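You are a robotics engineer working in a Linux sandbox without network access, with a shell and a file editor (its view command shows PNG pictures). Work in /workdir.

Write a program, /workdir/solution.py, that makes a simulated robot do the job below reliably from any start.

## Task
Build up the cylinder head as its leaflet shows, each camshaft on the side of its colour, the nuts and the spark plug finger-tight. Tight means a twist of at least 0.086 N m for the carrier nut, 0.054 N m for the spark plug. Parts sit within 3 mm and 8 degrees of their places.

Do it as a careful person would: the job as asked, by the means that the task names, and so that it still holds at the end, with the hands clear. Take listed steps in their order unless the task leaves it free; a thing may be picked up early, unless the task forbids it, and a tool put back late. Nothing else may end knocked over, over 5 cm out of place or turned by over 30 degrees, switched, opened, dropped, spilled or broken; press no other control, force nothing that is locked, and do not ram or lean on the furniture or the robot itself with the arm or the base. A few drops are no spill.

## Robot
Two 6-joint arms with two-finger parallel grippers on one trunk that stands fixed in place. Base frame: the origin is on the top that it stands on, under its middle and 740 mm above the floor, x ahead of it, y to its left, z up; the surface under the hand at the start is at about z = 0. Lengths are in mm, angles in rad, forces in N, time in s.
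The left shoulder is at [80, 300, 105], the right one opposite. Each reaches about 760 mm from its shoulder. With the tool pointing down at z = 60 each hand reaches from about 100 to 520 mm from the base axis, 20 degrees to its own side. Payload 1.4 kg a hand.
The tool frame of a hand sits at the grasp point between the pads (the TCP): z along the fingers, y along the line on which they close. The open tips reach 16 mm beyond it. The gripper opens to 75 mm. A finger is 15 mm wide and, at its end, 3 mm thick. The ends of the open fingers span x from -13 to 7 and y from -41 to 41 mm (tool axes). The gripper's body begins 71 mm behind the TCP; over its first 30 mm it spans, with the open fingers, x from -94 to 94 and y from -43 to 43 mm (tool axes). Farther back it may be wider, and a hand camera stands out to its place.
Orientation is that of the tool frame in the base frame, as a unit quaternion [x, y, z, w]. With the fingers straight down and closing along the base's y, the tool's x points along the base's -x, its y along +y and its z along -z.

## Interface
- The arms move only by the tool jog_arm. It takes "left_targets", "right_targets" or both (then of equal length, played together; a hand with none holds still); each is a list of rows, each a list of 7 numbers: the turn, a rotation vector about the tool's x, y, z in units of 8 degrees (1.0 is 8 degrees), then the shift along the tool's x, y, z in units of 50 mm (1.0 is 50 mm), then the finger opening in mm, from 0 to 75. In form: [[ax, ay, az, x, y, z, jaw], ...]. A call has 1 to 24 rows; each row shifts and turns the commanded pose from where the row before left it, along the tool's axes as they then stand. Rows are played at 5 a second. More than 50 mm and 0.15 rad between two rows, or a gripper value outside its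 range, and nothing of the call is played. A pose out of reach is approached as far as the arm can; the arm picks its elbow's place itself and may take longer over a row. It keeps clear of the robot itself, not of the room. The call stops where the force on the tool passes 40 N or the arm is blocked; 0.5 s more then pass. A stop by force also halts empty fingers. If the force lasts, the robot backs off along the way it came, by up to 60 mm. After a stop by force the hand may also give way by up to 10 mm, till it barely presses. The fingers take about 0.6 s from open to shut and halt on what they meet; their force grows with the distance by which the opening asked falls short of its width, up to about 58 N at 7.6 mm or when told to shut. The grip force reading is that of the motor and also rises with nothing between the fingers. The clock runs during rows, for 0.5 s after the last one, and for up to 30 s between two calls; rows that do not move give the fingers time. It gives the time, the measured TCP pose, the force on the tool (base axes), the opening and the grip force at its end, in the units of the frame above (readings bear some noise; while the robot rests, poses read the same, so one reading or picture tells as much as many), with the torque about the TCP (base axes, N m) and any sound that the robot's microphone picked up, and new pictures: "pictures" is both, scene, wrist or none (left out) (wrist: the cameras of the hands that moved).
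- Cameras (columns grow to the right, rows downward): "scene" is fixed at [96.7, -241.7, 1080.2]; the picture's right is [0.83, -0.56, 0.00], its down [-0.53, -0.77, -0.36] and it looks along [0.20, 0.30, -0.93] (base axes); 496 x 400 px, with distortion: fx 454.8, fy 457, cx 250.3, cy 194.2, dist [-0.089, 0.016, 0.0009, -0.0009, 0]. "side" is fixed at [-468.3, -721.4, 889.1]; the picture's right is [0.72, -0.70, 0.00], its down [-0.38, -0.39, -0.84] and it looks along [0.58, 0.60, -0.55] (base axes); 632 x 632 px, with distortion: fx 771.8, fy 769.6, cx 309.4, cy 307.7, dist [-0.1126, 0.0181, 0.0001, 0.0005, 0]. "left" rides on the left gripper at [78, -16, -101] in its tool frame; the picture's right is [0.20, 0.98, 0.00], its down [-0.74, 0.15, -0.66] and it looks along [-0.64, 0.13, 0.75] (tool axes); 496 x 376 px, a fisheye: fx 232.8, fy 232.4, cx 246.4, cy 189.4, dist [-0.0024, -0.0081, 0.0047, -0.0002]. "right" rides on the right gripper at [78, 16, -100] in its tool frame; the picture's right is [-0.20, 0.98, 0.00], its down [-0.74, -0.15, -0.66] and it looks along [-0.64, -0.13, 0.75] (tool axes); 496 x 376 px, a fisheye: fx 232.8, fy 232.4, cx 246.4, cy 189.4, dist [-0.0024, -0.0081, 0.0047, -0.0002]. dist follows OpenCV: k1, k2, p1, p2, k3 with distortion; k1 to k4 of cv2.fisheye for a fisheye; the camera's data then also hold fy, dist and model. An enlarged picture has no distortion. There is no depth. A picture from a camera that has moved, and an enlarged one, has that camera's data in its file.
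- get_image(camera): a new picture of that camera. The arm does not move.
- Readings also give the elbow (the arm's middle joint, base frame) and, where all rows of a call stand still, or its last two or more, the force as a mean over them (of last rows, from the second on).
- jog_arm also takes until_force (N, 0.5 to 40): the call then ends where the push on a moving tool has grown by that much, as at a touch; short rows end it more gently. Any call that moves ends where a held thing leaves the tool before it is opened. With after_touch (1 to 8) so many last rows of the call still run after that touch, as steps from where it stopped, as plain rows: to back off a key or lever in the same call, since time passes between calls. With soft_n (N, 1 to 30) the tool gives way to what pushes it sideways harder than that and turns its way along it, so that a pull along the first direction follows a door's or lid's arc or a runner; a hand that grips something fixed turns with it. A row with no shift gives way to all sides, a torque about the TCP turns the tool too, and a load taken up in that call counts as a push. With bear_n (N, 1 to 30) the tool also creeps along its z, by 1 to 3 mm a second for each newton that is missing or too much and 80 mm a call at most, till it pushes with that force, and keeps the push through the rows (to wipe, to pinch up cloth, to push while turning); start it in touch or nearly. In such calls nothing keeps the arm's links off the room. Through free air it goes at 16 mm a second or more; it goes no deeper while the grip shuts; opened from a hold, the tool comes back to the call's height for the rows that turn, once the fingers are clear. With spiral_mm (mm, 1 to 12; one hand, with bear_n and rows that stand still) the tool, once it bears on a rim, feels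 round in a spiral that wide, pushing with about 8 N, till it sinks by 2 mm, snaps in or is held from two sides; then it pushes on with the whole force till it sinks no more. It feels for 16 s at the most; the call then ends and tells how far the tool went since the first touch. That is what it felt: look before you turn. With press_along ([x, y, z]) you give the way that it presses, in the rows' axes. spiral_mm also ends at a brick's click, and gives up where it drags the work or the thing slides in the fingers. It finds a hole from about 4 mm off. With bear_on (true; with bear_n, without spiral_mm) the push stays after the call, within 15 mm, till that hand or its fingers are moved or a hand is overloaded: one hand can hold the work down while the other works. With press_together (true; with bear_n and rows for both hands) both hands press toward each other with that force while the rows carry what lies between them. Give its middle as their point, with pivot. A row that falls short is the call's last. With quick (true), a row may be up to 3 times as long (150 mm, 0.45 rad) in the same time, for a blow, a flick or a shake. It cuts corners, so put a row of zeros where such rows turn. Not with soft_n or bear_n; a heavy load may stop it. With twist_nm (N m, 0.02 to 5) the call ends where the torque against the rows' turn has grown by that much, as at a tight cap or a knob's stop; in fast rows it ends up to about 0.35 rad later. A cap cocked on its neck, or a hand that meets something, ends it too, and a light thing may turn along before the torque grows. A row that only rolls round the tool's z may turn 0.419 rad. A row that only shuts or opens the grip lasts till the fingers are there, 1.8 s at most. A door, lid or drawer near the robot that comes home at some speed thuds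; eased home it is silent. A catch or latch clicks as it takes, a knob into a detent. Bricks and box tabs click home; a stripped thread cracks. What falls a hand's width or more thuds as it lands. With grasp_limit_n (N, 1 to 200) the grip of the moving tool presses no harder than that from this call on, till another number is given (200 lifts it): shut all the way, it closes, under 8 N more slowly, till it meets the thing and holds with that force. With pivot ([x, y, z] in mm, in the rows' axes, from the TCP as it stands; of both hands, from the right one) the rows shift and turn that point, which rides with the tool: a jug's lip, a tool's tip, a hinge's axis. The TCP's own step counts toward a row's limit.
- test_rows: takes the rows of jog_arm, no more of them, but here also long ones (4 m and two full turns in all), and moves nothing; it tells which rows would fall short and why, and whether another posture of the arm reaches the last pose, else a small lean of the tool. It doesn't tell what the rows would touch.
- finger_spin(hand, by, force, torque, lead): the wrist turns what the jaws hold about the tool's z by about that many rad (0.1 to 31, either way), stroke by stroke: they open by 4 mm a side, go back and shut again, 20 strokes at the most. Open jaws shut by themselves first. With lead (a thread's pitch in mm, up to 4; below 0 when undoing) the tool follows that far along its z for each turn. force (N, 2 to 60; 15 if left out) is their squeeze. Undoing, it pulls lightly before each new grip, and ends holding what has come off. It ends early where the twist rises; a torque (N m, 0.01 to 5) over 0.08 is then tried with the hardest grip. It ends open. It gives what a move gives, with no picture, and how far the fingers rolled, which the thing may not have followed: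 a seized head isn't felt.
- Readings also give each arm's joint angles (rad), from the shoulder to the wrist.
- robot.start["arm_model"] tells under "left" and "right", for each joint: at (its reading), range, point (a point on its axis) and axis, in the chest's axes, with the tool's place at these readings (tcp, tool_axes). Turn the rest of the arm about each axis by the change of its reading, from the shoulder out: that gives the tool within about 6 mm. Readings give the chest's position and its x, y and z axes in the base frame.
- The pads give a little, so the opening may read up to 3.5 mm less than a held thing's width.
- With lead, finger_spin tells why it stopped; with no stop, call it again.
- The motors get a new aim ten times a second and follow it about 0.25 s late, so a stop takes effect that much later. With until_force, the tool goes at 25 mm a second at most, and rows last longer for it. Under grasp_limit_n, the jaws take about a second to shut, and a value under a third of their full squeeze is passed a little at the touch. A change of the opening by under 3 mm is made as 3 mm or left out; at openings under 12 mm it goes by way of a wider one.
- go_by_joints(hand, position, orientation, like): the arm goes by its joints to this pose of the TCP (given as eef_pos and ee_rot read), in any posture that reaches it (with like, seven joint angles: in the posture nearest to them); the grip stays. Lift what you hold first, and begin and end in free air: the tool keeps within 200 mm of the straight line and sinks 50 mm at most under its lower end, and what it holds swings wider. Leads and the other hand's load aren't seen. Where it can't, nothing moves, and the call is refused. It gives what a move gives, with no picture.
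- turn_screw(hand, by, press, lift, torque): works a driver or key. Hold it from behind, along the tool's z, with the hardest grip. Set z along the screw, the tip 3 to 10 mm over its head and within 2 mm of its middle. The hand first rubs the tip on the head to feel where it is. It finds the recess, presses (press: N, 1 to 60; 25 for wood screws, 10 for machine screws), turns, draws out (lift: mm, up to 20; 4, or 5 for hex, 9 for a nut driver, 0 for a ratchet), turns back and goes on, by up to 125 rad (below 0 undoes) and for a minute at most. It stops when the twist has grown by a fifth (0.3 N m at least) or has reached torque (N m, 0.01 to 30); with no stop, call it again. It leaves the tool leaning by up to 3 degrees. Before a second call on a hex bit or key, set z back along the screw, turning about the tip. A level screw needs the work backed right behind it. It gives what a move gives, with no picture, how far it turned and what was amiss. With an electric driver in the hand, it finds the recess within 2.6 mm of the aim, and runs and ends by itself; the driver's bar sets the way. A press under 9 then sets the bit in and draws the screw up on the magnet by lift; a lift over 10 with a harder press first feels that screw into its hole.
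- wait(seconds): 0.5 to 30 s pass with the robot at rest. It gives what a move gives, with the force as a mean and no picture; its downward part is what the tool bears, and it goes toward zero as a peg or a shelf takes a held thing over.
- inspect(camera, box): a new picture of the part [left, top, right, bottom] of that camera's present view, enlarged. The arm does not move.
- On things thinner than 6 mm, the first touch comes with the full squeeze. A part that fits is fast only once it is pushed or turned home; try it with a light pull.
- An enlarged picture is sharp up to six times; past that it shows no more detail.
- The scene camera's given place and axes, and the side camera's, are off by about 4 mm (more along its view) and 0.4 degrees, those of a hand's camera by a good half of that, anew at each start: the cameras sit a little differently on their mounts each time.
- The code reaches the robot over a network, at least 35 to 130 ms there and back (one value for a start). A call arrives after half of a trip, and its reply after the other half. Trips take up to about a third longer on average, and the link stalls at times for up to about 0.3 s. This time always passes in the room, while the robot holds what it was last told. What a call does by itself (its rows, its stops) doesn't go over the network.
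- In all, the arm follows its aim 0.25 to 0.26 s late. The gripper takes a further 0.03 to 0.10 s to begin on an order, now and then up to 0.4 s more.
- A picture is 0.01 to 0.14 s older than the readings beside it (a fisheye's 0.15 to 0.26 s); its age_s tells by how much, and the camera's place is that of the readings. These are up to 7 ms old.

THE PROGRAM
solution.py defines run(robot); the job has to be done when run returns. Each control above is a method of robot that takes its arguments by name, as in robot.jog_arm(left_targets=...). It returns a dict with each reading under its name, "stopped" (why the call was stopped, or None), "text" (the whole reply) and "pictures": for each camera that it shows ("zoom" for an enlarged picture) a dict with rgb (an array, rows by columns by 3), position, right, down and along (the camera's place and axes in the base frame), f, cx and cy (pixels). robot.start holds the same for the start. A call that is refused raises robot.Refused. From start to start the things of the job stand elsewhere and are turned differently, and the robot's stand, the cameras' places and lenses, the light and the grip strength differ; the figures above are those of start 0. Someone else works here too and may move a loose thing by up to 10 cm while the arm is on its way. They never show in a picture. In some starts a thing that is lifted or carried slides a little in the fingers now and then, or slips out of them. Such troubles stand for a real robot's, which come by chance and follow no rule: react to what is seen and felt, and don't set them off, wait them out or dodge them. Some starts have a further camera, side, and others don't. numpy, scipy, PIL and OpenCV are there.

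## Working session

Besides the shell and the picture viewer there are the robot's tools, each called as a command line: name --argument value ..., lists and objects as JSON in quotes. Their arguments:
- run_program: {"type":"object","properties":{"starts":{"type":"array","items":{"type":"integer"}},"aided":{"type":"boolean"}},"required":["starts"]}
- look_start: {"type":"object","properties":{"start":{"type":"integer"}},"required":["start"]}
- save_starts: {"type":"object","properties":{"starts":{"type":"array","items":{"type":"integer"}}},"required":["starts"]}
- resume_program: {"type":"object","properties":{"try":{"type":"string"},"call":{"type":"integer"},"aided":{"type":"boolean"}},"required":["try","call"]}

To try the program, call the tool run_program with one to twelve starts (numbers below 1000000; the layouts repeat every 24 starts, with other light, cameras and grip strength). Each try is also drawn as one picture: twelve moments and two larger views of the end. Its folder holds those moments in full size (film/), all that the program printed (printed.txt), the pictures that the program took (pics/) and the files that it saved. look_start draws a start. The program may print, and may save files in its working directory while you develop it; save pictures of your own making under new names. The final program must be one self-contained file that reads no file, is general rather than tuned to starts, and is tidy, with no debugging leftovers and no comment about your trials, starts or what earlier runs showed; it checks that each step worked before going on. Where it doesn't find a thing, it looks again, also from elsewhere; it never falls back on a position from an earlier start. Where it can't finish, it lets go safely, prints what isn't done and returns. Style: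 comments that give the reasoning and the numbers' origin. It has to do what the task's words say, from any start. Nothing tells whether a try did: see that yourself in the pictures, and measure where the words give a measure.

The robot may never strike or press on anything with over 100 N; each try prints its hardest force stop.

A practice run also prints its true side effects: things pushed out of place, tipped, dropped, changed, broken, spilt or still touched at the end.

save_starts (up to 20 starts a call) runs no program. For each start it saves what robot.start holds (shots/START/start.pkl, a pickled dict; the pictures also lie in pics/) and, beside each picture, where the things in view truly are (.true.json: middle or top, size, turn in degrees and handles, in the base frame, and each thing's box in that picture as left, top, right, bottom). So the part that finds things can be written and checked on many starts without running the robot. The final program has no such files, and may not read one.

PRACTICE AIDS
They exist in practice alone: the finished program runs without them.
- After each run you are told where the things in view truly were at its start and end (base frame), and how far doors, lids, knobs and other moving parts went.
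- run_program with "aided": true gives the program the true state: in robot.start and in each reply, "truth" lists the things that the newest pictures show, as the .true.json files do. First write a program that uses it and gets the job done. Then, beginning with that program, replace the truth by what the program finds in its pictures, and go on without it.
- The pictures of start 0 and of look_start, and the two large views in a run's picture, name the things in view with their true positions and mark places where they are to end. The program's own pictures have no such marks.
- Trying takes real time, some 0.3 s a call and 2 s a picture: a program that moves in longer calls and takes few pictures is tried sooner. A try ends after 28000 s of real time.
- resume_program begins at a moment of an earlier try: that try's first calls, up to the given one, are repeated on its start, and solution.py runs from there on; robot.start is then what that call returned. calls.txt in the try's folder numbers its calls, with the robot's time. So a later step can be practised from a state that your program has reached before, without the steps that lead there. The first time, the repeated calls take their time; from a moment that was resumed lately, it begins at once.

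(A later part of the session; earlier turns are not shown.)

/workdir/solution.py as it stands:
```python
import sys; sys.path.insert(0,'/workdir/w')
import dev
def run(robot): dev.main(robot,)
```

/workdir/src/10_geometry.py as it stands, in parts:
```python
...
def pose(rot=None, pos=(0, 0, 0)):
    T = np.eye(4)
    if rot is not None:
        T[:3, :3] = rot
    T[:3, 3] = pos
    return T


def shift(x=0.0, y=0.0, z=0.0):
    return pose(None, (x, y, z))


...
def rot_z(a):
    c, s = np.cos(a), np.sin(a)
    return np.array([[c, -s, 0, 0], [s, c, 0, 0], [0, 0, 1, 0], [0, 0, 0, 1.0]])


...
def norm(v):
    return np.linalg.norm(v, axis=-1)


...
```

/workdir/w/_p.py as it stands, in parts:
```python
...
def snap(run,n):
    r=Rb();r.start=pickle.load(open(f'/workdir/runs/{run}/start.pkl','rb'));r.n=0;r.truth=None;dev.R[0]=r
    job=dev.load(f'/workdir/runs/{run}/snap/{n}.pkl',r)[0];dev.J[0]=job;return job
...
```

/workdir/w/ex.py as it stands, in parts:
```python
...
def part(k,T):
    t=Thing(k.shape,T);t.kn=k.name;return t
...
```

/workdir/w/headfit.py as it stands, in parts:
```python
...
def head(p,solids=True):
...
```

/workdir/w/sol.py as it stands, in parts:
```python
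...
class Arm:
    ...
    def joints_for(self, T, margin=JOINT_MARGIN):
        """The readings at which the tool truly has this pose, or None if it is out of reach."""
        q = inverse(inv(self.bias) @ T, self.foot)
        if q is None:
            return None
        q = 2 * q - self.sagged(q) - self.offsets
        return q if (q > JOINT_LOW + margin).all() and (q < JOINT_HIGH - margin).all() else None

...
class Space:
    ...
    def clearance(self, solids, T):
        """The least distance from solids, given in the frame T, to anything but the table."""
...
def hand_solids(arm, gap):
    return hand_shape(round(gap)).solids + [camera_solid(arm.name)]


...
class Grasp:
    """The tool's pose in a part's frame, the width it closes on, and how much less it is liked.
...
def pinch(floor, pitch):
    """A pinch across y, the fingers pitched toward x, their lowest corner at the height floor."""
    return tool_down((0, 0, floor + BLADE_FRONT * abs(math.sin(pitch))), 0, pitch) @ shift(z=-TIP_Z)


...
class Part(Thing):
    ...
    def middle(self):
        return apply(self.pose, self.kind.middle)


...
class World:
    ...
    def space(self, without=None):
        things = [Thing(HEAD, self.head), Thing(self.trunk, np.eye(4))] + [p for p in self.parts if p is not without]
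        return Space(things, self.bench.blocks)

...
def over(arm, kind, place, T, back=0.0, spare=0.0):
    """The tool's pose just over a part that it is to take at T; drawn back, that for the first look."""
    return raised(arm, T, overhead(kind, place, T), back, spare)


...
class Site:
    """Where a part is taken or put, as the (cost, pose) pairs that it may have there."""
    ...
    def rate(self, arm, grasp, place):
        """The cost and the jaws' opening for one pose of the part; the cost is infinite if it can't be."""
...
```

run_program --starts '[36,37,38,39,40,41,42,43,44,45,46,47]' --aided true

```text
start 36: the program ran to its end; ended at 2607 s after 1370 calls; force stops 0; side effects: none; picture: runs/043_start36/film.png
truly, at the start (base frame, mm): blue inlet camshaft middle [483.0, 610.0, 34.0], turned -91.0 degrees; red exhaust camshaft middle [399.0, 611.0, 34.0], turned -91.0 degrees; bucket tappet middle [125.0, 532.0, 11.0], turned 146.0 degrees; bucket tappet middle [502.0, 411.0, 11.0], turned 85.0 degrees; bucket tappet middle [83.0, 592.0, 11.0], turned -175.0 degrees; bucket tappet middle [132.0, 329.0, 11.0], turned -2.0 degrees; dowel pin middle [270.0, 177.0, 12.0], turned 102.0 degrees; cam carrier middle [345.0, 244.0, 9.0], turned -80.0 degrees; dowel pin middle [486.0, 308.0, 12.0], turned -15.0 degrees; cam carrier middle [211.0, 435.0, 9.0], turned -178.0 degrees; carrier nut middle [230.0, 295.0, 6.0], turned 154.0 degrees; carrier nut middle [453.0, 229.0, 6.0], turned 103.0 degrees; carrier nut middle [206.0, 245.0, 6.0], turned 41.0 degrees; carrier nut middle [521.0, 306.0, 6.0], turned -176.0 degrees; spark plug middle [429.0, 108.0, 48.0], turned -95.0 degrees; gearbox mainshaft middle [365.0,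 -200.0, 104.0], turned -90.0 degrees
truly, at the end (base frame, mm): blue inlet camshaft middle [402.0, 387.0, 98.0], turned -90.0 degrees; red exhaust camshaft middle [326.0, 387.0, 98.0], turned -90.0 degrees; bucket tappet middle [327.0, 361.0, 73.0], turned 131.0 degrees; bucket tappet middle [403.0, 360.0, 73.0], turned 174.0 degrees; bucket tappet middle [327.0, 399.0, 73.0], turned 35.0 degrees; bucket tappet middle [403.0, 399.0, 73.0], turned -32.0 degrees; dowel pin middle [365.0, 432.0, 99.0], turned 131.0 degrees; cam carrier middle [365.0, 327.0, 107.0], turned -90.0 degrees; dowel pin middle [365.0, 328.0, 99.0], turned -15.0 degrees; cam carrier middle [364.0, 432.0, 107.0], turned 90.0 degrees; carrier nut middle [304.0, 432.0, 122.0], turned -85.0 degrees; carrier nut middle [426.0, 432.0, 122.0], turned 170.0 degrees; carrier nut middle [304.0, 328.0, 122.0], turned 170.0 degrees; carrier nut middle [426.0, 328.0, 122.0], turned 169.0 degrees; spark plug middle [365.0, 380.0, 99.0], turned 14.0 degrees
END ok 15 calls 1370 real 1720 cpu 206

start 37: the program ran to its end; ended at 2660 s after 1367 calls; force stops 0; side effects: none; picture: runs/043_start37/film.png
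truly, at the start (base frame, mm): blue inlet camshaft middle [464.0, 295.0, 34.0], turned -101.0 degrees; red exhaust camshaft middle [223.0, 330.0, 18.0], turned 102.0 degrees; bucket tappet middle [528.0, 168.0, 11.0], turned -43.0 degrees; bucket tappet middle [254.0, 253.0, 11.0], turned 73.0 degrees; bucket tappet middle [240.0, 157.0, 11.0], turned 52.0 degrees; bucket tappet middle [258.0, 38.0, 11.0], turned 101.0 degrees; dowel pin middle [478.0, 193.0, 12.0], turned 120.0 degrees; cam carrier middle [215.0, 17.0, 9.0], turned 2.0 degrees; dowel pin middle [377.0, 185.0, 12.0], turned 150.0 degrees; cam carrier middle [267.0, -124.0, 9.0], turned 118.0 degrees; carrier nut middle [520.0, 1.0, 6.0], turned 147.0 degrees; carrier nut middle [297.0, 215.0, 6.0], turned -35.0 degrees; carrier nut middle [510.0, 73.0, 6.0], turned -112.0 degrees; carrier nut middle [192.0, 219.0, 6.0], turned -53.0 degrees; spark plug middle [391.0, -181.0, 48.0], turned -97.0 degrees; large golden gear middle [377.0, -285.0, 19.0], turned -90.0 degrees
truly, at the end (base frame, mm): blue inlet camshaft middle [403.0, 88.0, 98.0], turned -90.0 degrees; red exhaust camshaft middle [326.0, 89.0, 98.0], turned -90.0 degrees; bucket tappet middle [403.0, 99.0, 73.0], turned -117.0 degrees; bucket tappet middle [327.0, 99.0, 73.0], turned 30.0 degrees; bucket tappet middle [327.0, 61.0, 73.0], turned 112.0 degrees; bucket tappet middle [403.0, 61.0, 73.0], turned -20.0 degrees; dowel pin middle [365.0, 132.0, 99.0], turned 120.0 degrees; cam carrier middle [365.0, 29.0, 107.0], turned 90.0 degrees; dowel pin middle [365.0, 28.0, 99.0], turned -120.0 degrees; cam carrier middle [365.0, 132.0, 107.0], turned -90.0 degrees; carrier nut middle [426.0, 132.0, 122.0], turned 124.0 degrees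; carrier nut middle [304.0, 132.0, 122.0], turned -55.0 degrees; carrier nut middle [426.0, 28.0, 122.0], turned -115.0 degrees; carrier nut middle [304.0, 28.0, 122.0], turned -71.0 degrees; spark plug middle [365.0, 80.0, 99.0], turned -13.0 degrees
END ok 15 calls 1367 real 1858 cpu 206

start 38: the program ran to its end; ended at 2443 s after 1195 calls; force stops 0; side effects: none; picture: runs/043_start38/film.png
truly, at the start (base frame, mm): blue inlet camshaft middle [479.0, 290.0, 34.0], turned -85.0 degrees; red exhaust camshaft middle [215.0, 167.0, 18.0], turned -160.0 degrees; bucket tappet middle [257.0, 341.0, 11.0], turned 47.0 degrees; bucket tappet middle [524.0, 80.0, 11.0], turned 171.0 degrees; bucket tappet middle [316.0, 299.0, 11.0], turned -76.0 degrees; bucket tappet middle [262.0, 251.0, 11.0], turned 137.0 degrees; dowel pin middle [494.0, 169.0, 12.0], turned -53.0 degrees; cam carrier middle [165.0, 33.0, 9.0], turned 86.0 degrees; dowel pin middle [258.0, -92.0, 12.0], turned 146.0 degrees; cam carrier middle [462.0, -210.0, 9.0], turned 98.0 degrees; carrier nut middle [158.0, -195.0, 6.0], turned -52.0 degrees; carrier nut middle [327.0, -57.0, 6.0], turned -141.0 degrees; carrier nut middle [306.0, -98.0, 6.0], turned 168.0 degrees; carrier nut middle [375.0, -43.0, 6.0], turned 114.0 degrees; spark plug middle [450.0, -131.0, 48.0], turned -110.0 degrees; large golden gear middle [377.0, -285.0, 19.0], turned -90.0 degrees
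truly, at the end (base frame, mm): blue inlet camshaft middle [402.0, 89.0, 98.0], turned -90.0 degrees; red exhaust camshaft middle [328.0, 87.0, 98.0], turned -90.0 degrees; bucket tappet middle [327.0, 99.0, 73.0], turned -58.0 degrees; bucket tappet middle [403.0, 61.0, 73.0], turned 156.0 degrees; bucket tappet middle [327.0, 61.0, 73.0], turned -121.0 degrees; bucket tappet middle [403.0, 99.0, 73.0], turned 122.0 degrees; dowel pin middle [365.0, 132.0, 99.0], turned -53.0 degrees; cam carrier middle [365.0, 28.0, 107.0], turned 90.0 degrees; dowel pin middle [365.0, 28.0, 99.0], turned -151.0 degrees; cam carrier middle [365.0, 132.0, 107.0], turned -90.0 degrees; carrier nut middle [304.0, 28.0, 122.0], turned 35.0 degrees; carrier nut middle [304.0, 132.0, 122.0], turned -115.0 degrees; carrier nut middle [426.0, 132.0, 122.0], turned -175.0 degrees; carrier nut middle [426.0, 28.0, 122.0], turned 116.0 degrees; spark plug middle [365.0, 80.0, 99.0], turned -31.0 degrees
END ok 15 calls 1195 real 1678 cpu 173

start 39: the program ran to its end; ended at 2527 s after 1342 calls; force stops 0; side effects: none; picture: runs/043_start39/film.png
truly, at the start (base frame, mm): blue inlet camshaft middle [447.0, 353.0, 34.0], turned -87.0 degrees; red exhaust camshaft middle [131.0, 102.0, 18.0], turned 2.0 degrees; bucket tappet middle [524.0, 374.0, 11.0], turned -137.0 degrees; bucket tappet middle [235.0, 109.0, 11.0], turned 104.0 degrees; bucket tappet middle [248.0, 253.0, 11.0], turned -3.0 degrees; bucket tappet middle [518.0, 131.0, 11.0], turned 63.0 degrees; dowel pin middle [313.0, -96.0, 12.0], turned -133.0 degrees; cam carrier middle [440.0, -22.0, 9.0], turned 88.0 degrees; dowel pin middle [498.0, 91.0, 12.0], turned -116.0 degrees;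 cam carrier middle [138.0, -101.0, 9.0], turned -140.0 degrees; carrier nut middle [260.0, -71.0, 6.0], turned -55.0 degrees; carrier nut middle [232.0, 171.0, 6.0], turned 69.0 degrees; carrier nut middle [301.0, -37.0, 6.0], turned 106.0 degrees; carrier nut middle [330.0, -145.0, 6.0], turned 50.0 degrees; spark plug middle [469.0, -147.0, 48.0], turned -92.0 degrees; double sliding gear middle [370.0, -330.0, 29.0], turned -90.0 degrees
truly, at the end (base frame, mm): blue inlet camshaft middle [404.0, 137.0, 98.0], turned -90.0 degrees; red exhaust camshaft middle [326.0, 138.0, 98.0], turned -90.0 degrees; bucket tappet middle [327.0, 111.0, 73.0], turned 149.0 degrees; bucket tappet middle [403.0, 149.0, 73.0], turned 119.0 degrees; bucket tappet middle [327.0, 149.0, 73.0], turned -48.0 degrees; bucket tappet middle [403.0, 111.0, 73.0], turned 45.0 degrees; dowel pin middle [365.0, 182.0, 99.0], turned -104.0 degrees; cam carrier middle [365.0, 78.0, 107.0], turned 90.0 degrees; dowel pin middle [365.0, 78.0, 99.0], turned -13.0 degrees; cam carrier middle [365.0, 182.0, 107.0], turned -90.0 degrees; carrier nut middle [426.0, 182.0, 122.0], turned 19.0 degrees; carrier nut middle [304.0, 182.0, 122.0], turned -176.0 degrees; carrier nut middle [426.0, 78.0, 122.0], turned -176.0 degrees; carrier nut middle [304.0, 78.0, 122.0], turned 125.0 degrees; spark plug middle [365.0, 130.0, 99.0], turned -135.0 degrees
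END ok 15 calls 1342 real 1719 cpu 180

start 40: the program ran to its end; ended at 2417 s after 1282 calls; force stops 0; side effects: none; picture: runs/043_start40/film.png
truly, at the start (base frame, mm): blue inlet camshaft middle [470.0, 258.0, 34.0], turned -118.0 degrees; red exhaust camshaft middle [192.0, 76.0, 18.0], turned -56.0 degrees; bucket tappet middle [516.0, 12.0, 11.0], turned 135.0 degrees; bucket tappet middle [227.0, 288.0, 11.0], turned 89.0 degrees; bucket tappet middle [202.0, 349.0, 11.0], turned 27.0 degrees; bucket tappet middle [195.0, 198.0, 11.0], turned 121.0 degrees; dowel pin middle [369.0, -201.0, 12.0], turned -114.0 degrees; cam carrier middle [328.0, -65.0, 9.0], turned 95.0 degrees; dowel pin middle [206.0, -30.0, 12.0], turned 170.0 degrees; cam carrier middle [299.0, -147.0, 9.0], turned -75.0 degrees; carrier nut middle [87.0, -31.0, 6.0], turned -72.0 degrees; carrier nut middle [217.0, -82.0, 6.0], turned -160.0 degrees; carrier nut middle [124.0, -80.0, 6.0], turned -115.0 degrees; carrier nut middle [174.0, -162.0, 6.0], turned -79.0 degrees; spark plug middle [462.0, -149.0, 48.0], turned -89.0 degrees; large golden gear middle [377.0, -285.0, 19.0], turned -90.0 degrees
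truly, at the end (base frame, mm): blue inlet camshaft middle [402.0, 87.0, 98.0], turned -90.0 degrees; red exhaust camshaft middle [326.0, 87.0, 98.0], turned -90.0 degrees; bucket tappet middle [403.0, 61.0, 73.0], turned 134.0 degrees; bucket tappet middle [327.0, 61.0, 73.0], turned 89.0 degrees; bucket tappet middle [327.0, 99.0, 73.0], turned -49.0 degrees; bucket tappet middle [403.0, 99.0, 73.0], turned 45.0 degrees; cam carrier middle [365.0, 27.0, 107.0], turned 90.0 degrees; dowel pin middle [365.0, 28.0, 99.0], turned -130.0 degrees; cam carrier middle [364.0, 132.0, 107.0], turned -90.0 degrees; carrier nut middle [304.0, 132.0, 122.0], turned 65.0 degrees; carrier nut middle [426.0, 28.0, 122.0], turned -176.0 degrees; carrier nut middle [426.0, 132.0, 122.0], turned 4.0 degrees; carrier nut middle [304.0, 28.0, 122.0], turned -11.0 degrees; spark plug middle [365.0, 80.0, 99.0], turned -2.0 degrees
END ok 15 calls 1282 real 1661 cpu 169

start 41: the program ran to its end; ended at 2682 s after 1211 calls; force stops 0; side effects: none; picture: runs/043_start41/film.png
truly, at the start (base frame, mm): blue inlet camshaft middle [424.0, 604.0, 34.0], turned -93.0 degrees; red exhaust camshaft middle [340.0, 609.0, 34.0], turned -93.0 degrees; bucket tappet middle [493.0, 499.0, 11.0], turned -158.0 degrees; bucket tappet middle [292.0, 208.0, 11.0], turned 75.0 degrees; bucket tappet middle [123.0, 559.0, 11.0], turned -126.0 degrees; bucket tappet middle [327.0, 483.0, 11.0], turned 76.0 degrees; dowel pin middle [201.0, 347.0, 12.0], turned 29.0 degrees; cam carrier middle [188.0, 432.0, 9.0], turned 95.0 degrees; dowel pin middle [515.0, 437.0, 12.0], turned 22.0 degrees; cam carrier middle [399.0, 218.0, 9.0], turned -38.0 degrees; carrier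 nut middle [191.0, 127.0, 6.0], turned -124.0 degrees; carrier nut middle [280.0, 253.0, 6.0], turned 82.0 degrees; carrier nut middle [503.0, 340.0, 6.0], turned 0.0 degrees; carrier nut middle [257.0, 368.0, 6.0], turned 50.0 degrees; spark plug middle [499.0, 208.0, 48.0], turned -88.0 degrees; gearbox mainshaft middle [365.0, -200.0, 104.0], turned -90.0 degrees
truly, at the end (base frame, mm): blue inlet camshaft middle [404.0, 389.0, 98.0], turned -90.0 degrees; red exhaust camshaft middle [327.0, 388.0, 98.0], turned -90.0 degrees; bucket tappet middle [327.0, 361.0, 73.0], turned -129.0 degrees; bucket tappet middle [403.0, 400.0, 73.0], turned 30.0 degrees; bucket tappet middle [326.0, 399.0, 73.0], turned 83.0 degrees; bucket tappet middle [403.0, 361.0, 73.0], turned 105.0 degrees; dowel pin middle [365.0, 328.0, 99.0], turned -16.0 degrees; cam carrier middle [365.0, 432.0, 107.0], turned 90.0 degrees; dowel pin middle [365.0, 432.0, 99.0], turned -67.0 degrees; cam carrier middle [365.0, 329.0, 107.0], turned -90.0 degrees; carrier nut middle [304.0, 328.0, 122.0], turned -12.0 degrees; carrier nut middle [426.0, 432.0, 122.0], turned 153.0 degrees; carrier nut middle [426.0, 328.0, 122.0], turned 19.0 degrees; carrier nut middle [304.0, 432.0, 122.0], turned 4.0 degrees; spark plug middle [365.0, 380.0, 99.0], turned -2.0 degrees; end cover middle [295.0, -560.0, 14.0], turned -90.0 degrees
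END ok 15 calls 1211 real 2238 cpu 467

start 42: the program ran to its end; ended at 2501 s after 1285 calls; force stops 0; side effects: none; picture: runs/043_start42/film.png
truly, at the start (base frame, mm): blue inlet camshaft middle [482.0, 602.0, 34.0], turned -102.0 degrees; red exhaust camshaft middle [163.0, 531.0, 18.0], turned 144.0 degrees; bucket tappet middle [502.0, 453.0, 11.0], turned -160.0 degrees; bucket tappet middle [228.0, 287.0, 11.0], turned 170.0 degrees; bucket tappet middle [95.0, 626.0, 11.0], turned 138.0 degrees; bucket tappet middle [261.0, 576.0, 11.0], turned 112.0 degrees; dowel pin middle [476.0, 335.0, 12.0], turned 96.0 degrees; cam carrier middle [150.0, 291.0, 9.0], turned -169.0 degrees; dowel pin middle [235.0, 358.0, 12.0], turned -42.0 degrees; cam carrier middle [361.0, 169.0, 9.0], turned 75.0 degrees; carrier nut middle [339.0, 225.0, 6.0], turned -27.0 degrees; carrier nut middle [543.0, 86.0, 6.0], turned 119.0 degrees; carrier nut middle [275.0, 238.0, 6.0], turned -129.0 degrees; carrier nut middle [196.0, 130.0, 6.0], turned -102.0 degrees; spark plug middle [487.0, 206.0, 48.0], turned -103.0 degrees; pin stand middle [496.0, 243.0, 12.0], turned -103.0 degrees
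truly, at the end (base frame, mm): blue inlet camshaft middle [402.0, 388.0, 98.0], turned -90.0 degrees; red exhaust camshaft middle [326.0, 388.0, 98.0], turned -90.0 degrees; bucket tappet middle [403.0, 360.0, 73.0], turned -114.0 degrees; bucket tappet middle [403.0, 399.0, 73.0], turned 140.0 degrees; bucket tappet middle [326.0, 399.0, 73.0], turned 47.0 degrees; bucket tappet middle [327.0, 361.0, 73.0], turned 81.0 degrees; dowel pin middle [365.0, 328.0, 99.0], turned 80.0 degrees; cam carrier middle [365.0, 431.0, 107.0], turned -90.0 degrees; dowel pin middle [365.0, 432.0, 99.0], turned -147.0 degrees; cam carrier middle [365.0, 328.0, 107.0], turned 90.0 degrees; carrier nut middle [426.0, 328.0, 122.0], turned 93.0 degrees; carrier nut middle [426.0, 432.0, 122.0], turned -146.0 degrees; carrier nut middle [304.0, 432.0, 122.0], turned -101.0 degrees; carrier nut middle [304.0, 328.0, 122.0], turned -11.0 degrees; spark plug middle [365.0, 380.0, 99.0], turned -13.0 degrees
END ok 15 calls 1285 real 1693 cpu 166

start 43: the program ran to its end; ended at 2511 s after 1298 calls; force stops 0; side effects: none; picture: runs/043_start43/film.png
truly, at the start (base frame, mm): blue inlet camshaft middle [501.0, 315.0, 34.0], turned -100.0 degrees; red exhaust camshaft middle [418.0, 329.0, 34.0], turned -100.0 degrees; bucket tappet middle [296.0, 349.0, 11.0], turned 22.0 degrees; bucket tappet middle [297.0, 277.0, 11.0], turned -111.0 degrees; bucket tappet middle [143.0, 234.0, 11.0], turned 122.0 degrees; bucket tappet middle [514.0, 155.0, 11.0], turned 176.0 degrees; dowel pin middle [226.0, 218.0, 12.0], turned 6.0 degrees; cam carrier middle [241.0, 23.0, 9.0], turned 61.0 degrees; dowel pin middle [596.0, -104.0, 12.0], turned -17.0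 degrees; cam carrier middle [316.0, -72.0, 9.0], turned -115.0 degrees; carrier nut middle [410.0, -26.0, 6.0], turned 134.0 degrees; carrier nut middle [202.0, 182.0, 6.0], turned 24.0 degrees; carrier nut middle [438.0, -122.0, 6.0], turned -73.0 degrees; carrier nut middle [485.0, 80.0, 6.0], turned 117.0 degrees; spark plug middle [511.0, -59.0, 48.0], turned -90.0 degrees; double sliding gear middle [370.0, -330.0, 29.0], turned -90.0 degrees
truly, at the end (base frame, mm): blue inlet camshaft middle [402.0, 138.0, 98.0], turned -90.0 degrees; red exhaust camshaft middle [326.0, 137.0, 98.0], turned -90.0 degrees; bucket tappet middle [327.0, 149.0, 73.0], turned -53.0 degrees; bucket tappet middle [403.0, 149.0, 73.0], turned 159.0 degrees; bucket tappet middle [327.0, 111.0, 73.0], turned 152.0 degrees; bucket tappet middle [403.0, 111.0, 73.0], turned 161.0 degrees; dowel pin middle [365.0, 78.0, 99.0], turned 112.0 degrees; cam carrier middle [365.0, 79.0, 107.0], turned 90.0 degrees; dowel pin middle [365.0, 182.0, 99.0], turned -2.0 degrees; cam carrier middle [365.0, 181.0, 107.0], turned -90.0 degrees; carrier nut middle [426.0, 78.0, 122.0], turned 125.0 degrees; carrier nut middle [304.0, 182.0, 122.0], turned 124.0 degrees; carrier nut middle [426.0, 182.0, 122.0], turned -56.0 degrees; carrier nut middle [304.0, 78.0, 122.0], turned 35.0 degrees; spark plug middle [365.0, 130.0, 99.0], turned -32.0 degrees
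END ok 15 calls 1298 real 1708 cpu 183

start 44: the program ran to its end; ended at 2274 s after 1171 calls; force stops 0; side effects: none; picture: runs/043_start44/film.png
truly, at the start (base frame, mm): blue inlet camshaft middle [408.0, 588.0, 34.0], turned -93.0 degrees; red exhaust camshaft middle [324.0, 591.0, 34.0], turned -93.0 degrees; bucket tappet middle [149.0, 650.0, 11.0], turned -118.0 degrees; bucket tappet middle [166.0, 573.0, 11.0], turned 164.0 degrees; bucket tappet middle [262.0, 511.0, 11.0], turned 74.0 degrees; bucket tappet middle [231.0, 404.0, 11.0], turned 39.0 degrees; dowel pin middle [474.0, 118.0, 12.0], turned -26.0 degrees; cam carrier middle [524.0, 415.0, 9.0], turned -10.0 degrees; dowel pin middle [435.0, 166.0, 12.0], turned 126.0 degrees; cam carrier middle [204.0, 222.0, 9.0], turned 37.0 degrees; carrier nut middle [326.0, 86.0, 6.0], turned 93.0 degrees; carrier nut middle [327.0, 203.0, 6.0], turned 101.0 degrees; carrier nut middle [438.0, 222.0, 6.0], turned -146.0 degrees; carrier nut middle [296.0, 131.0, 6.0], turned -21.0 degrees; spark plug middle [498.0, 178.0, 48.0], turned -90.0 degrees; gearbox mainshaft middle [365.0, -200.0, 104.0], turned -90.0 degrees
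truly, at the end (base frame, mm): blue inlet camshaft middle [404.0, 388.0, 98.0], turned -90.0 degrees; red exhaust camshaft middle [327.0, 388.0, 98.0], turned -90.0 degrees; bucket tappet middle [327.0, 399.0, 73.0], turned -133.0 degrees; bucket tappet middle [327.0, 360.0, 73.0], turned 149.0 degrees; bucket tappet middle [403.0, 399.0, 73.0], turned -32.0 degrees; bucket tappet middle [403.0, 361.0, 73.0], turned 40.0 degrees; dowel pin middle [365.0, 432.0, 99.0], turned -26.0 degrees; cam carrier middle [365.0, 328.0, 107.0], turned -90.0 degrees; dowel pin middle [365.0, 328.0, 99.0], turned 157.0 degrees; cam carrier middle [365.0, 431.0, 107.0], turned 90.0 degrees; carrier nut middle [304.0, 328.0, 122.0], turned -131.0 degrees; carrier nut middle [304.0, 432.0, 122.0], turned 154.0 degrees; carrier nut middle [426.0, 328.0, 122.0], turned -71.0 degrees; carrier nut middle [426.0, 432.0, 122.0], turned 48.0 degrees; spark plug middle [365.0, 380.0, 99.0], turned -3.0 degrees
END ok 15 calls 1171 real 1476 cpu 142

start 45: the program ran to its end; ended at 2338 s after 1143 calls; force stops 0; side effects: none; picture: runs/043_start45/film.png
truly, at the start (base frame, mm): blue inlet camshaft middle [442.0, 257.0, 34.0], turned -91.0 degrees; red exhaust camshaft middle [358.0, 259.0, 34.0], turned -91.0 degrees; bucket tappet middle [275.0, 210.0, 11.0], turned -5.0 degrees; bucket tappet middle [298.0, 269.0, 11.0], turned -54.0 degrees; bucket tappet middle [193.0, 77.0, 11.0], turned -95.0 degrees; bucket tappet middle [528.0, 92.0, 11.0], turned 93.0 degrees; dowel pin middle [602.0, -164.0, 12.0], turned 31.0 degrees; cam carrier middle [473.0, -8.0, 9.0], turned -25.0 degrees; dowel pin middle [130.0, -20.0, 12.0], turned -30.0 degrees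; cam carrier middle [335.0, -112.0, 9.0], turned 60.0 degrees; carrier nut middle [536.0, -243.0, 6.0], turned -76.0 degrees; carrier nut middle [538.0, 36.0, 6.0], turned -79.0 degrees; carrier nut middle [79.0, -99.0, 6.0], turned 159.0 degrees; carrier nut middle [299.0, -181.0, 6.0], turned 15.0 degrees; spark plug middle [502.0, -192.0, 48.0], turned -93.0 degrees; large golden gear middle [377.0, -285.0, 19.0], turned -90.0 degrees
truly, at the end (base frame, mm): blue inlet camshaft middle [402.0, 89.0, 98.0], turned -90.0 degrees; red exhaust camshaft middle [326.0, 88.0, 98.0], turned -90.0 degrees; bucket tappet middle [403.0, 99.0, 73.0], turned -80.0 degrees; bucket tappet middle [327.0, 99.0, 73.0], turned -99.0 degrees; bucket tappet middle [327.0, 61.0, 73.0], turned -94.0 degrees; bucket tappet middle [403.0, 61.0, 73.0], turned 78.0 degrees; dowel pin middle [365.0, 132.0, 99.0], turned 30.0 degrees; cam carrier middle [365.0, 28.0, 107.0], turned -90.0 degrees; dowel pin middle [365.0, 28.0, 99.0], turned 45.0 degrees; cam carrier middle [365.0, 133.0, 107.0], turned 90.0 degrees; carrier nut middle [426.0, 132.0, 122.0], turned -26.0 degrees; carrier nut middle [426.0, 28.0, 122.0], turned 3.0 degrees; carrier nut middle [304.0, 28.0, 122.0], turned -71.0 degrees; carrier nut middle [304.0, 132.0, 122.0], turned 64.0 degrees; spark plug middle [365.0, 80.0, 99.0], turned 1.0 degrees
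END ok 15 calls 1143 real 1572 cpu 154

start 46: the program ran to its end; ended at 2483 s after 1255 calls; force stops 0; side effects: none; picture: runs/043_start46/film.png
truly, at the start (base frame, mm): blue inlet camshaft middle [222.0, 107.0, 23.0], turned 2.0 degrees; red exhaust camshaft middle [428.0, 309.0, 34.0], turned -86.0 degrees; bucket tappet middle [503.0, 94.0, 11.0], turned 148.0 degrees; bucket tappet middle [246.0, 201.0, 11.0], turned 28.0 degrees; bucket tappet middle [197.0, 317.0, 11.0], turned -35.0 degrees; bucket tappet middle [139.0, 7.0, 11.0], turned 49.0 degrees; dowel pin middle [417.0, -140.0, 12.0], turned -156.0 degrees; cam carrier middle [354.0, -56.0, 9.0], turned -99.0 degrees; dowel pin middle [515.0, 15.0, 12.0], turned -34.0 degrees; cam carrier middle [279.0, -129.0, 9.0], turned 75.0 degrees; carrier nut middle [243.0, -25.0, 6.0], turned -154.0 degrees; carrier nut middle [168.0, -99.0, 6.0], turned 97.0 degrees; carrier nut middle [256.0, -187.0, 6.0], turned -99.0 degrees; carrier nut middle [130.0, 194.0, 6.0], turned 24.0 degrees; spark plug middle [483.0, -118.0, 48.0], turned -107.0 degrees; large golden gear middle [377.0, -285.0, 19.0], turned -90.0 degrees
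truly, at the end (base frame, mm): blue inlet camshaft middle [403.0, 88.0, 98.0], turned -90.0 degrees; red exhaust camshaft middle [326.0, 89.0, 98.0], turned -90.0 degrees; bucket tappet middle [403.0, 61.0, 73.0], turned 148.0 degrees; bucket tappet middle [403.0, 99.0, 73.0], turned -62.0 degrees; bucket tappet middle [327.0, 99.0, 73.0], turned -95.0 degrees; bucket tappet middle [327.0, 61.0, 73.0], turned 65.0 degrees; dowel pin middle [365.0, 132.0, 100.0], turned -140.0 degrees; cam carrier middle [365.0, 28.0, 107.0], turned -90.0 degrees; cam carrier middle [365.0, 133.0, 107.0], turned 90.0 degrees; carrier nut middle [426.0, 28.0, 122.0], turned -124.0 degrees; carrier nut middle [426.0, 132.0, 122.0], turned -176.0 degrees; carrier nut middle [304.0, 28.0, 122.0], turned -41.0 degrees; carrier nut middle [304.0, 132.0, 122.0], turned 5.0 degrees; spark plug middle [365.0, 80.0, 99.0], turned -29.0 degrees
END ok 15 calls 1255 real 1750 cpu 175

start 47: the program ran to its end; ended at 2328 s after 1292 calls; force stops 0; side effects: none; picture: runs/043_start47/film.png
truly, at the start (base frame, mm): blue inlet camshaft middle [462.0, 292.0, 34.0], turned -92.0 degrees; red exhaust camshaft middle [221.0, 126.0, 23.0], turned 10.0 degrees; bucket tappet middle [178.0, 46.0, 11.0], turned 0.0 degrees; bucket tappet middle [394.0, -32.0, 11.0], turned 103.0 degrees; bucket tappet middle [289.0, 192.0, 11.0], turned 3.0 degrees; bucket tappet middle [201.0, 237.0, 11.0], turned -75.0 degrees; dowel pin middle [402.0, -189.0, 12.0], turned 160.0 degrees; cam carrier middle [140.0, -29.0, 9.0], turned 112.0 degrees; dowel pin middle [210.0, -133.0, 12.0], turned -146.0 degrees; cam carrier middle [381.0, -103.0, 9.0], turned 63.0 degrees;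 carrier nut middle [219.0, 34.0, 6.0], turned 45.0 degrees; carrier nut middle [274.0, -136.0, 6.0], turned 2.0 degrees; carrier nut middle [102.0, -105.0, 6.0], turned -45.0 degrees; carrier nut middle [203.0, 191.0, 6.0], turned 85.0 degrees; spark plug middle [490.0, -161.0, 48.0], turned -94.0 degrees; large golden gear middle [377.0, -285.0, 19.0], turned -90.0 degrees
truly, at the end (base frame, mm): blue inlet camshaft middle [404.0, 87.0, 98.0], turned -90.0 degrees; red exhaust camshaft middle [327.0, 89.0, 98.0], turned -90.0 degrees; bucket tappet middle [327.0, 61.0, 73.0], turned 15.0 degrees; bucket tappet middle [403.0, 61.0, 73.0], turned -33.0 degrees; bucket tappet middle [403.0, 99.0, 73.0], turned -134.0 degrees; bucket tappet middle [327.0, 99.0, 73.0], turned -91.0 degrees; dowel pin middle [365.0, 28.0, 99.0], turned -154.0 degrees; cam carrier middle [365.0, 132.0, 107.0], turned -90.0 degrees; dowel pin middle [365.0, 132.0, 99.0], turned -144.0 degrees; cam carrier middle [365.0, 28.0, 107.0], turned 90.0 degrees; carrier nut middle [426.0, 28.0, 122.0], turned 110.0 degrees; carrier nut middle [426.0, 132.0, 122.0], turned 19.0 degrees; carrier nut middle [304.0, 28.0, 122.0], turned 50.0 degrees; carrier nut middle [304.0, 132.0, 122.0], turned 55.0 degrees; spark plug middle [365.0, 80.0, 99.0], turned 1.0 degrees
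END ok 15 calls 1292 real 1595 cpu 153
```

```bash
cd /workdir; cp w/final.py solution.py; for i in {36..47}; do d=runs/043_start$i; echo -n "$i: "; awk '/TROUBLE/{n=$1;$1="";$2="";if($0!=p)printf "[%s%s] ",n,substr($0,1,46);else printf "+";p=$0} /FINAL/{$1="";$2="";gsub(/[a-z \047]/,"");printf "%s",$0} END{print ""}' $d/log.txt; done
```

```text
36: [76  the tappet is not where it was] [86  no hand can take the tappet where it lies] [124  the left arm was stopped: out of reach] [199  no hand can take the tappet where it lies] [236  the tappet is not where it was] [246  no hand can take the tappet where it lies] +[266  the tappet is not where it was] +++++[786  the left arm was stopped: stopped in row 5 (] {:(4,),:(3,)}
37: {:(2,),:(4,)}
38: [569  the fingers landed on something by the carri] {:(6,),:(5,)}
39: [176  no hand can take the tappet where it lies] +[185  the tappet is not where it was] [274  the spark plug did not go in] ++++++[954  the nut is not where it was] {:(4,),:(5,)}
40: {:(3,),:(3,)}
41: [161  the tappet is not where it was] [832  the nut did not go in] ++{:(5,),:(1,)}
42: {:(3,),:(4,)}
43: [607  the fingers landed on something by the carri] [655  no hand can take the nut where it lies] +++++++++++++++++++{:(3,),:(4,)}
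44: {:(5,),:(3,)}
45: {:(4,),:(4,)}
46: {:(3,),:(4,)}
47: {:(4,),:(6,)}
```

```bash
cd /workdir; awk '$1>=650&&$1<=900' runs/043_start43/log.txt | grep -E "found|spare|look|TROUBLE|fetch|STEP|SNAP" | cut -c1-90 | awk '{n=$1;$1="";if($0!=p)printf "%s%s; ",n,substr($0,1,52);p=$0}' | cut -c1-2600; echo; grep -E "found nut|SURVEY" runs/043_start43/log.txt | head -6; ls runs/043_start43/snap | tr '\n' ' '
```

```text
655 SNAP clock 1079 real 903 cpu 114; 655 STEP 11 nut; 655 TROUBLE no hand can take the nut where it lies; 656 fetch nut [415. -21. 6.] left grasp 3 2.18 8.34; 659 fetch nut [416. -22. 6.] left grasp 3 2.29 8.46; 777 SNAP clock 1368 real 1068 cpu 123; 777 STEP 12 nut; 778 fetch nut [207. 187. 6.] left grasp 1 0.73 2.47; 

22  found nut  [444. -117. 6.] 0.80
22  found nut  [415. -21. 6.] 0.78
22  found nut  [207. 187. 6.] 0.76
22  found nut  [491. 86. 6.] 0.70
60 SURVEY 43 err [5. 6.] max 2 [' rest 0.60', 'stand 0.68'] missed []
1035  found nut  [494. 86. 5.] 0.59
1031.pkl 1294.pkl 142.pkl 177.pkl 210.pkl 359.pkl 388.pkl 472.pkl 516.pkl 550.pkl 591.pkl 60.pkl 655.pkl 777.pkl 902.pkl 97.pkl stuck1031.pkl stuck1035.pkl stuck1036.pkl stuck1040.pkl stuck1041.pkl stuck1045.pkl stuck1046.pkl stuck1050.pkl stuck1051.pkl stuck1058.pkl stuck1059.pkl stuck1073.pkl stuck1074.pkl stuck1081.pkl stuck1082.pkl stuck1118.pkl stuck1122.pkl stuck1123.pkl stuck655.pkl 
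```

```bash
cd /workdir; awk '$1<=330' runs/043_start36/log.txt | grep -E "found tap|spare tap|look|TROUBLE|fetch|STEP|SURVEY|STOPPED" | cut -c1-110 | awk '{n=$1;$1="";if($0!=p)printf "%s%s; ",n,substr($0,1,58);p=$0}' | cut -c1-3300
```

```text
20 found tappet [508. 411. 11.] 0.84; 20 found tappet [135. 330. 11.] 0.82; 20 found tappet [129. 534. 11.] 0.76; 20 found tappet [583. 376. 11.] 0.40; 37 SURVEY 36 err [ 4. -0.] max 3 [' rest 0.59', 'stand 0.67'; 37 STEP 0 tappet; 37 fetch tappet [508. 411. 11.] left grasp 1 1.92 4.99; 72 STEP 1 tappet; 72 fetch tappet [583. 376. 11.] left grasp 3 7.71 12.26; 76 TROUBLE the tappet is not where it was; 80 look left [524. 359. 11.] 41.61; 83 look left [521. 437. 11.] 11.02; 83 found tappet [582. 374. 11.] 0.37; 83 fetch tappet [582. 374. 11.] left grasp 2 7.71 11.91; 86 TROUBLE no hand can take the tappet where it lies; 106 fetch tappet [135. 330. 11.] left grasp 9 2.51 16.79; 124 TROUBLE the left arm was stopped: out of reach; 135 fetch tappet [271. 520. 11.] left grasp 0 0.67 4.16; 162 STEP 2 tappet; 163 fetch tappet [129. 534. 11.] left grasp 1 0.59 3.06; 199 STEP 3 tappet; 199 TROUBLE no hand can take the tappet where it lies; 203 look left [524. 359. 11.] 37.76; 206 look left [598. 244. 11.] 11.16; 209 look left [521. 437. 11.] 7.79; 212 look left [558. 335. 11.] 3.89; 216 look left [149. 101. 11.] 3.45; 219 look left [150. 441. 11.] 3.45; 232 found tappet [583. 376. 11.] 0.38; 232 fetch tappet [583. 376. 11.] left grasp 3 9.62 12.76; 236 TROUBLE the tappet is not where it was; 240 look left [524. 359. 11.] 20.83; 243 look left [521. 437. 11.] 5.55; 243 found tappet [582. 374. 11.] 0.38; 243 fetch tappet [582. 374. 11.] left grasp 2 9.70 12.26; 246 TROUBLE no hand can take the tappet where it lies; 251 look left [524. 359. 11.]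 9.64; 254 look left [574. 268. 11.] 4.59; 257 look left [598. 244. 11.] 2.20; 260 look left [521. 437. 11.] 1.93; 263 look left [451. 620. 11.] 1.62; 263 found tappet [541. 651. 11.] 0.39; 263 fetch tappet [541. 651. 11.] left grasp 3 6.37 9.51; 266 TROUBLE the tappet is not where it was; 270 look left [491. 619. 11.] 45.29; 273 look left [531. 623. 11.] 11.76; 273 found tappet [462. 662. 11.] 0.31; 273 fetch tappet [462. 662. 11.] left grasp 3 6.70 9.84; 276 TROUBLE the tappet is not where it was; 280 look left [471. 619. 11.] 48.89; 283 look left [451. 633. 11.] 17.25; 286 look left [471. 633. 11.] 6.52; 289 look left [331. 620. 11.] 3.65; 289 found tappet [456. 635. 11.] 0.33; 289 fetch tappet [456. 635. 11.] left grasp 2 6.03 8.60; 292 TROUBLE the tappet is not where it was; 296 look left [451. 620. 11.] 26.36; 299 look left [451. 633. 11.] 8.42; 302 look left [548. 641. 11.] 4.19; 305 look left [371. 540. 11.] 3.31; 308 look left [548. 641. 11.] 1.93; 311 look left [522. 398. 11.] 1.41; 325 found tappet [583. 376. 11.] 0.38; 325 fetch tappet [583. 376. 11.] left grasp 3 11.25 14.39; 329 TROUBLE the tappet is not where it was; 
```

```bash
cd /workdir; awk '$1>=1031&&$1<=1160' runs/043_start43/log.txt | grep -E "found|spare|look|TROUBLE|fetch|STEP|part|deliver" | awk '{n=$1;$1="";if($0!=p)printf "%s%s; ",n,substr($0,1,44);p=$0}' | cut -c1-1900; echo; grep -h "^[0-9]* leaflet" runs/043_start43/log.txt; cd w; ./P <<'EOF'
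for n in (655,1031):
  job=snap('043_start43','stuck%d'%n);w=job.world;part,seat,_=job.stuck
  print(n,part.middle.round(),w.head[:3,3].round(),[ (p.kind.name,p.middle.round()) for p in w.parts if norm(p.middle-part.middle)<70 and p is not part])
  site=Site(w,part,[(0.0,part.pose@t) for t in NUT.turns],True)
  for arm in job.arms:
    rows=[]
    for gi,g in enumerate(NUT.grasps):
      for k,(_,pl) in enumerate(site.places):
        T=pl@g.pose
        if arm.joints_for(T) is None: continue
        P=over(arm,NUT,pl,T,HOVER)
        so=hand_solids(arm,20)
        rows.append((round(site.space.clearance(so,T),1),P is not None and round(site.space.clearance(so,P),1),gi,k))
    print(arm.name,sorted(rows,reverse=True)[:5])
EOF
```

```text
1031 part 0.90 [-0.59 0.21 0.69] [-0.01 0. -39.7; 1031 STEP 14 nut; 1031 TROUBLE no hand can take the nut where it l; 1035 look left [499. 74. 11.] 47.27; 1035 found nut [494. 86. 5.] 0.59; 1035 spare nut [498. -178. 6.] 0.42; 1035 spare nut [293. -178. 6.] 0.32; 1035 spare nut [351. -178. 6.] 0.31; 1035 TROUBLE no hand can take the nut where it l; 1040 look left [496. 53. 11.] 25.53; 1040 found nut [491. 85. 6.] 0.59; 1040 TROUBLE no hand can take the nut where it l; 1045 look left [499. 74. 11.] 12.66; 1045 found nut [494. 86. 5.] 0.60; 1045 spare nut [499. -178. 6.] 0.37; 1045 spare nut [451. -177. 6.] 0.33; 1045 spare nut [373. -177. 6.] 0.32; 1045 spare nut [352. -177. 6.] 0.32; 1045 spare nut [330. -178. 6.] 0.30; 1045 spare nut [362. -178. 6.] 0.29; 1045 TROUBLE no hand can take the nut where it l; 1050 look left [451. -7. 11.] 9.12; 1050 found nut [497. 87. 6.] 0.63; 1050 TROUBLE no hand can take the nut where it l; 1055 look left [590. -67. 11.] 5.26; 1058 look left [510. 176. 11.] 4.49; 1058 found nut [493. 89. 5.] 0.54; 1058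 spare nut [498. -172. 6.] 0.36; 1058 TROUBLE no hand can take the nut where it l; 1063 look left [210. 116. 11.] 3.58; 1066 look left [151. -144. 10.] 3.45; 1070 look left [151. 390. 11.] 2.92; 1073 look left [508. 15. 11.] 2.61; 1073 found nut [492. 85. 6.] 0.55; 1073 TROUBLE no hand can take the nut where it l; 1078 look left [450. 390. 12.] 2.55; 1078 found nut [487. 100. 5.] 0.35; 1078 fetch nut [487. 100. 5.] left grasp 0 3.96 ; 1081 part 0.86 [4.46 -16.75 1.73] [0.15 -0.08 2.; 1081 TROUBLE no hand can take the nut where it l; 1087 look left [247. 33. 11.] 1.85; 1090 look left [597. 404. 12.] 1.79; 1093 look left [391. -130. 11.] 1.59; 1097 look left [579. -19. 11.] 1.40; 1100 look left [351. 283. 11.] 1.35; 1103 look left [150. -24. 10.] 1.13; 1118 found nut [491. 86. 6.] 0.71; 1118 TROUBLE no hand can take the nut where it l; 112

11 leaflet (0.8797122418361234, 178) [205.9 62.4 0. ] -1.96
655 [491.  86.   6.] [370. 136.   0.] []
left [(np.float64(14.1), np.float64(17.7), 6, 1), (np.float64(2.0), np.float64(-1.3), 0, 1), (np.float64(-3.8), np.float64(-6.0), 1, 1), (np.float64(-5.2), np.float64(-4.1), 1, 4), (np.float64(-5.2), np.float64(-4.1), 0, 4)]
right [(np.float64(-5.2), np.float64(3.7), 5, 1), (np.float64(-5.2), np.float64(2.1), 4, 1), (np.float64(-5.2), np.float64(-1.3), 3, 1), (np.float64(-5.2), np.float64(-3.3), 2, 1), (np.float64(-15.1), np.float64(-17.4), 3, 0)]
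1031 [491.  86.   6.] [370. 136.   0.] []
left [(np.float64(14.1), np.float64(17.7), 6, 1), (np.float64(2.0), np.float64(-1.3), 0, 1), (np.float64(-3.8), np.float64(-7.0), 1, 1), (np.float64(-5.2), np.float64(-4.1), 1, 4), (np.float64(-5.2), np.float64(-6.6), 6, 4)]
right [(np.float64(-5.2), np.float64(2.5), 5, 1), (np.float64(-5.2), np.float64(0.9), 4, 1), (np.float64(-5.2), np.float64(-1.3), 3, 1), (np.float64(-5.2), np.float64(-3.3), 2, 1), (np.float64(-15.1), np.float64(-20.4), 3, 0)]
```

```bash
cd /workdir; awk '$1>=1118&&$1<=1170' runs/043_start43/log.txt | grep -E "found|TROUBLE|fetch|part|deliver" | cut -c1-100|tail -7; cd w; ./P <<'EOF'
job=snap('043_start43','stuck1031');w=job.world;part,seat,_=job.stuck
site=Site(w,part,[(0.0,part.pose@t) for t in NUT.turns],True)
arm=job.arms[0];g=NUT.grasps[6];pl=site.places[1][1];T=pl@g.pose
print(arm.joints_for(T),arm.joints_for(shift(z=10)@T),arm.joints_for(shift(z=10)@T,0),over(arm,NUT,pl,T,0) is None,site.rate(arm,g,pl))
def test(yaws,pitches,floor=3.2):
  n=[]
  for a in job.arms:
    for yaw in yaws:
      for p in pitches:
        g=Grasp(rot_z(yaw*DEG)@pinch(floor,p),14.0)
        c=min(site.rate(a,g,pl)[0] for _,pl in site.places)
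        if c<np.inf: n.append((a.name[0],yaw,p,round(float(c),1)))
  return n
print(test((0,10,20,-10,-20),(-0.2,-0.1,0,0.1,0.18,0.25,0.4,.55,.7)))
EOF
```

```text
1136  found nut  [493. 86. 6.] 0.69
1136  fetch nut [493. 86. 6.] right grasp 4 11.47 16.67
1144    part 0.83 [-3.21 3.05 -2.5 ] [-0.04 0.13 -42.5 ] | T [120. -50. 6.] off [0.6 -2.5 3.2] tilt 
1144  fetch nut [490. 89. 6.] left grasp 0 6.68 11.84
1152    part 0.84 [1.77 -5.29 2.2 ] [0.18 -0.07 0.04] | T [120. -50. 6.] off [-1.1 2.8 -1.6] tilt 0/
1155    part 0.88 [0.38 0.84 -0.15] [0.11 -0.08 -0.14] | T [120. -50. 6.] off [-1.5 2. 0.8] tilt 0/0
1166  deliver seat 4.62 60.00 -0.10
[-0.3  1.1  0.7  1.5  0.1 -1.4] None [-0.3  1.1  0.6  1.5  0.1 -1.4] True (inf, 0)
[('l', 10, -0.2, 3.6), ('l', 10, -0.1, 4.1), ('l', 10, 0, 5.5), ('l', 10, 0.55, 7.6), ('l', 10, 0.7, 5.6), ('l', 20, -0.2, 2.7), ('l', 20, -0.1, 3.1), ('l', 20, 0, 4.5), ('l', 20, 0.18, 5.4), ('l', 20, 0.25, 4.2), ('l', 20, 0.4, 3.6), ('l', 20, 0.55, 3.3), ('l', 20, 0.7, 3.5), ('l', -20, 0.18, 5.4), ('r', 20, 0.55, 5.4), ('r', 20, 0.7, 4.9), ('r', -20, 0.7, 10.8)]
```

```bash
cd /workdir; ls; ls runs | tail -15; wc -l src/*.py; cmp w/final.py solution.py && echo same
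```

```text
build.sh
pics
runs
shots
solution.py
src
src_042
start0
w
042_start33
042_start34
042_start35
043_start36
043_start37
043_start38
043_start39
043_start40
043_start41
043_start42
043_start43
043_start44
043_start45
043_start46
043_start47
    23 src/00_head.py
    73 src/10_geometry.py
   158 src/20_shape.py
   204 src/25_models.py
   240 src/30_view.py
   334 src/40_arm.py
   133 src/45_space.py
    55 src/50_calibrate.py
   138 src/55_kinds.py
   218 src/60_survey.py
   129 src/65_world.py
   263 src/70_plan.py
   120 src/75_closeup.py
   619 src/80_job.py
  2707 total
same
```

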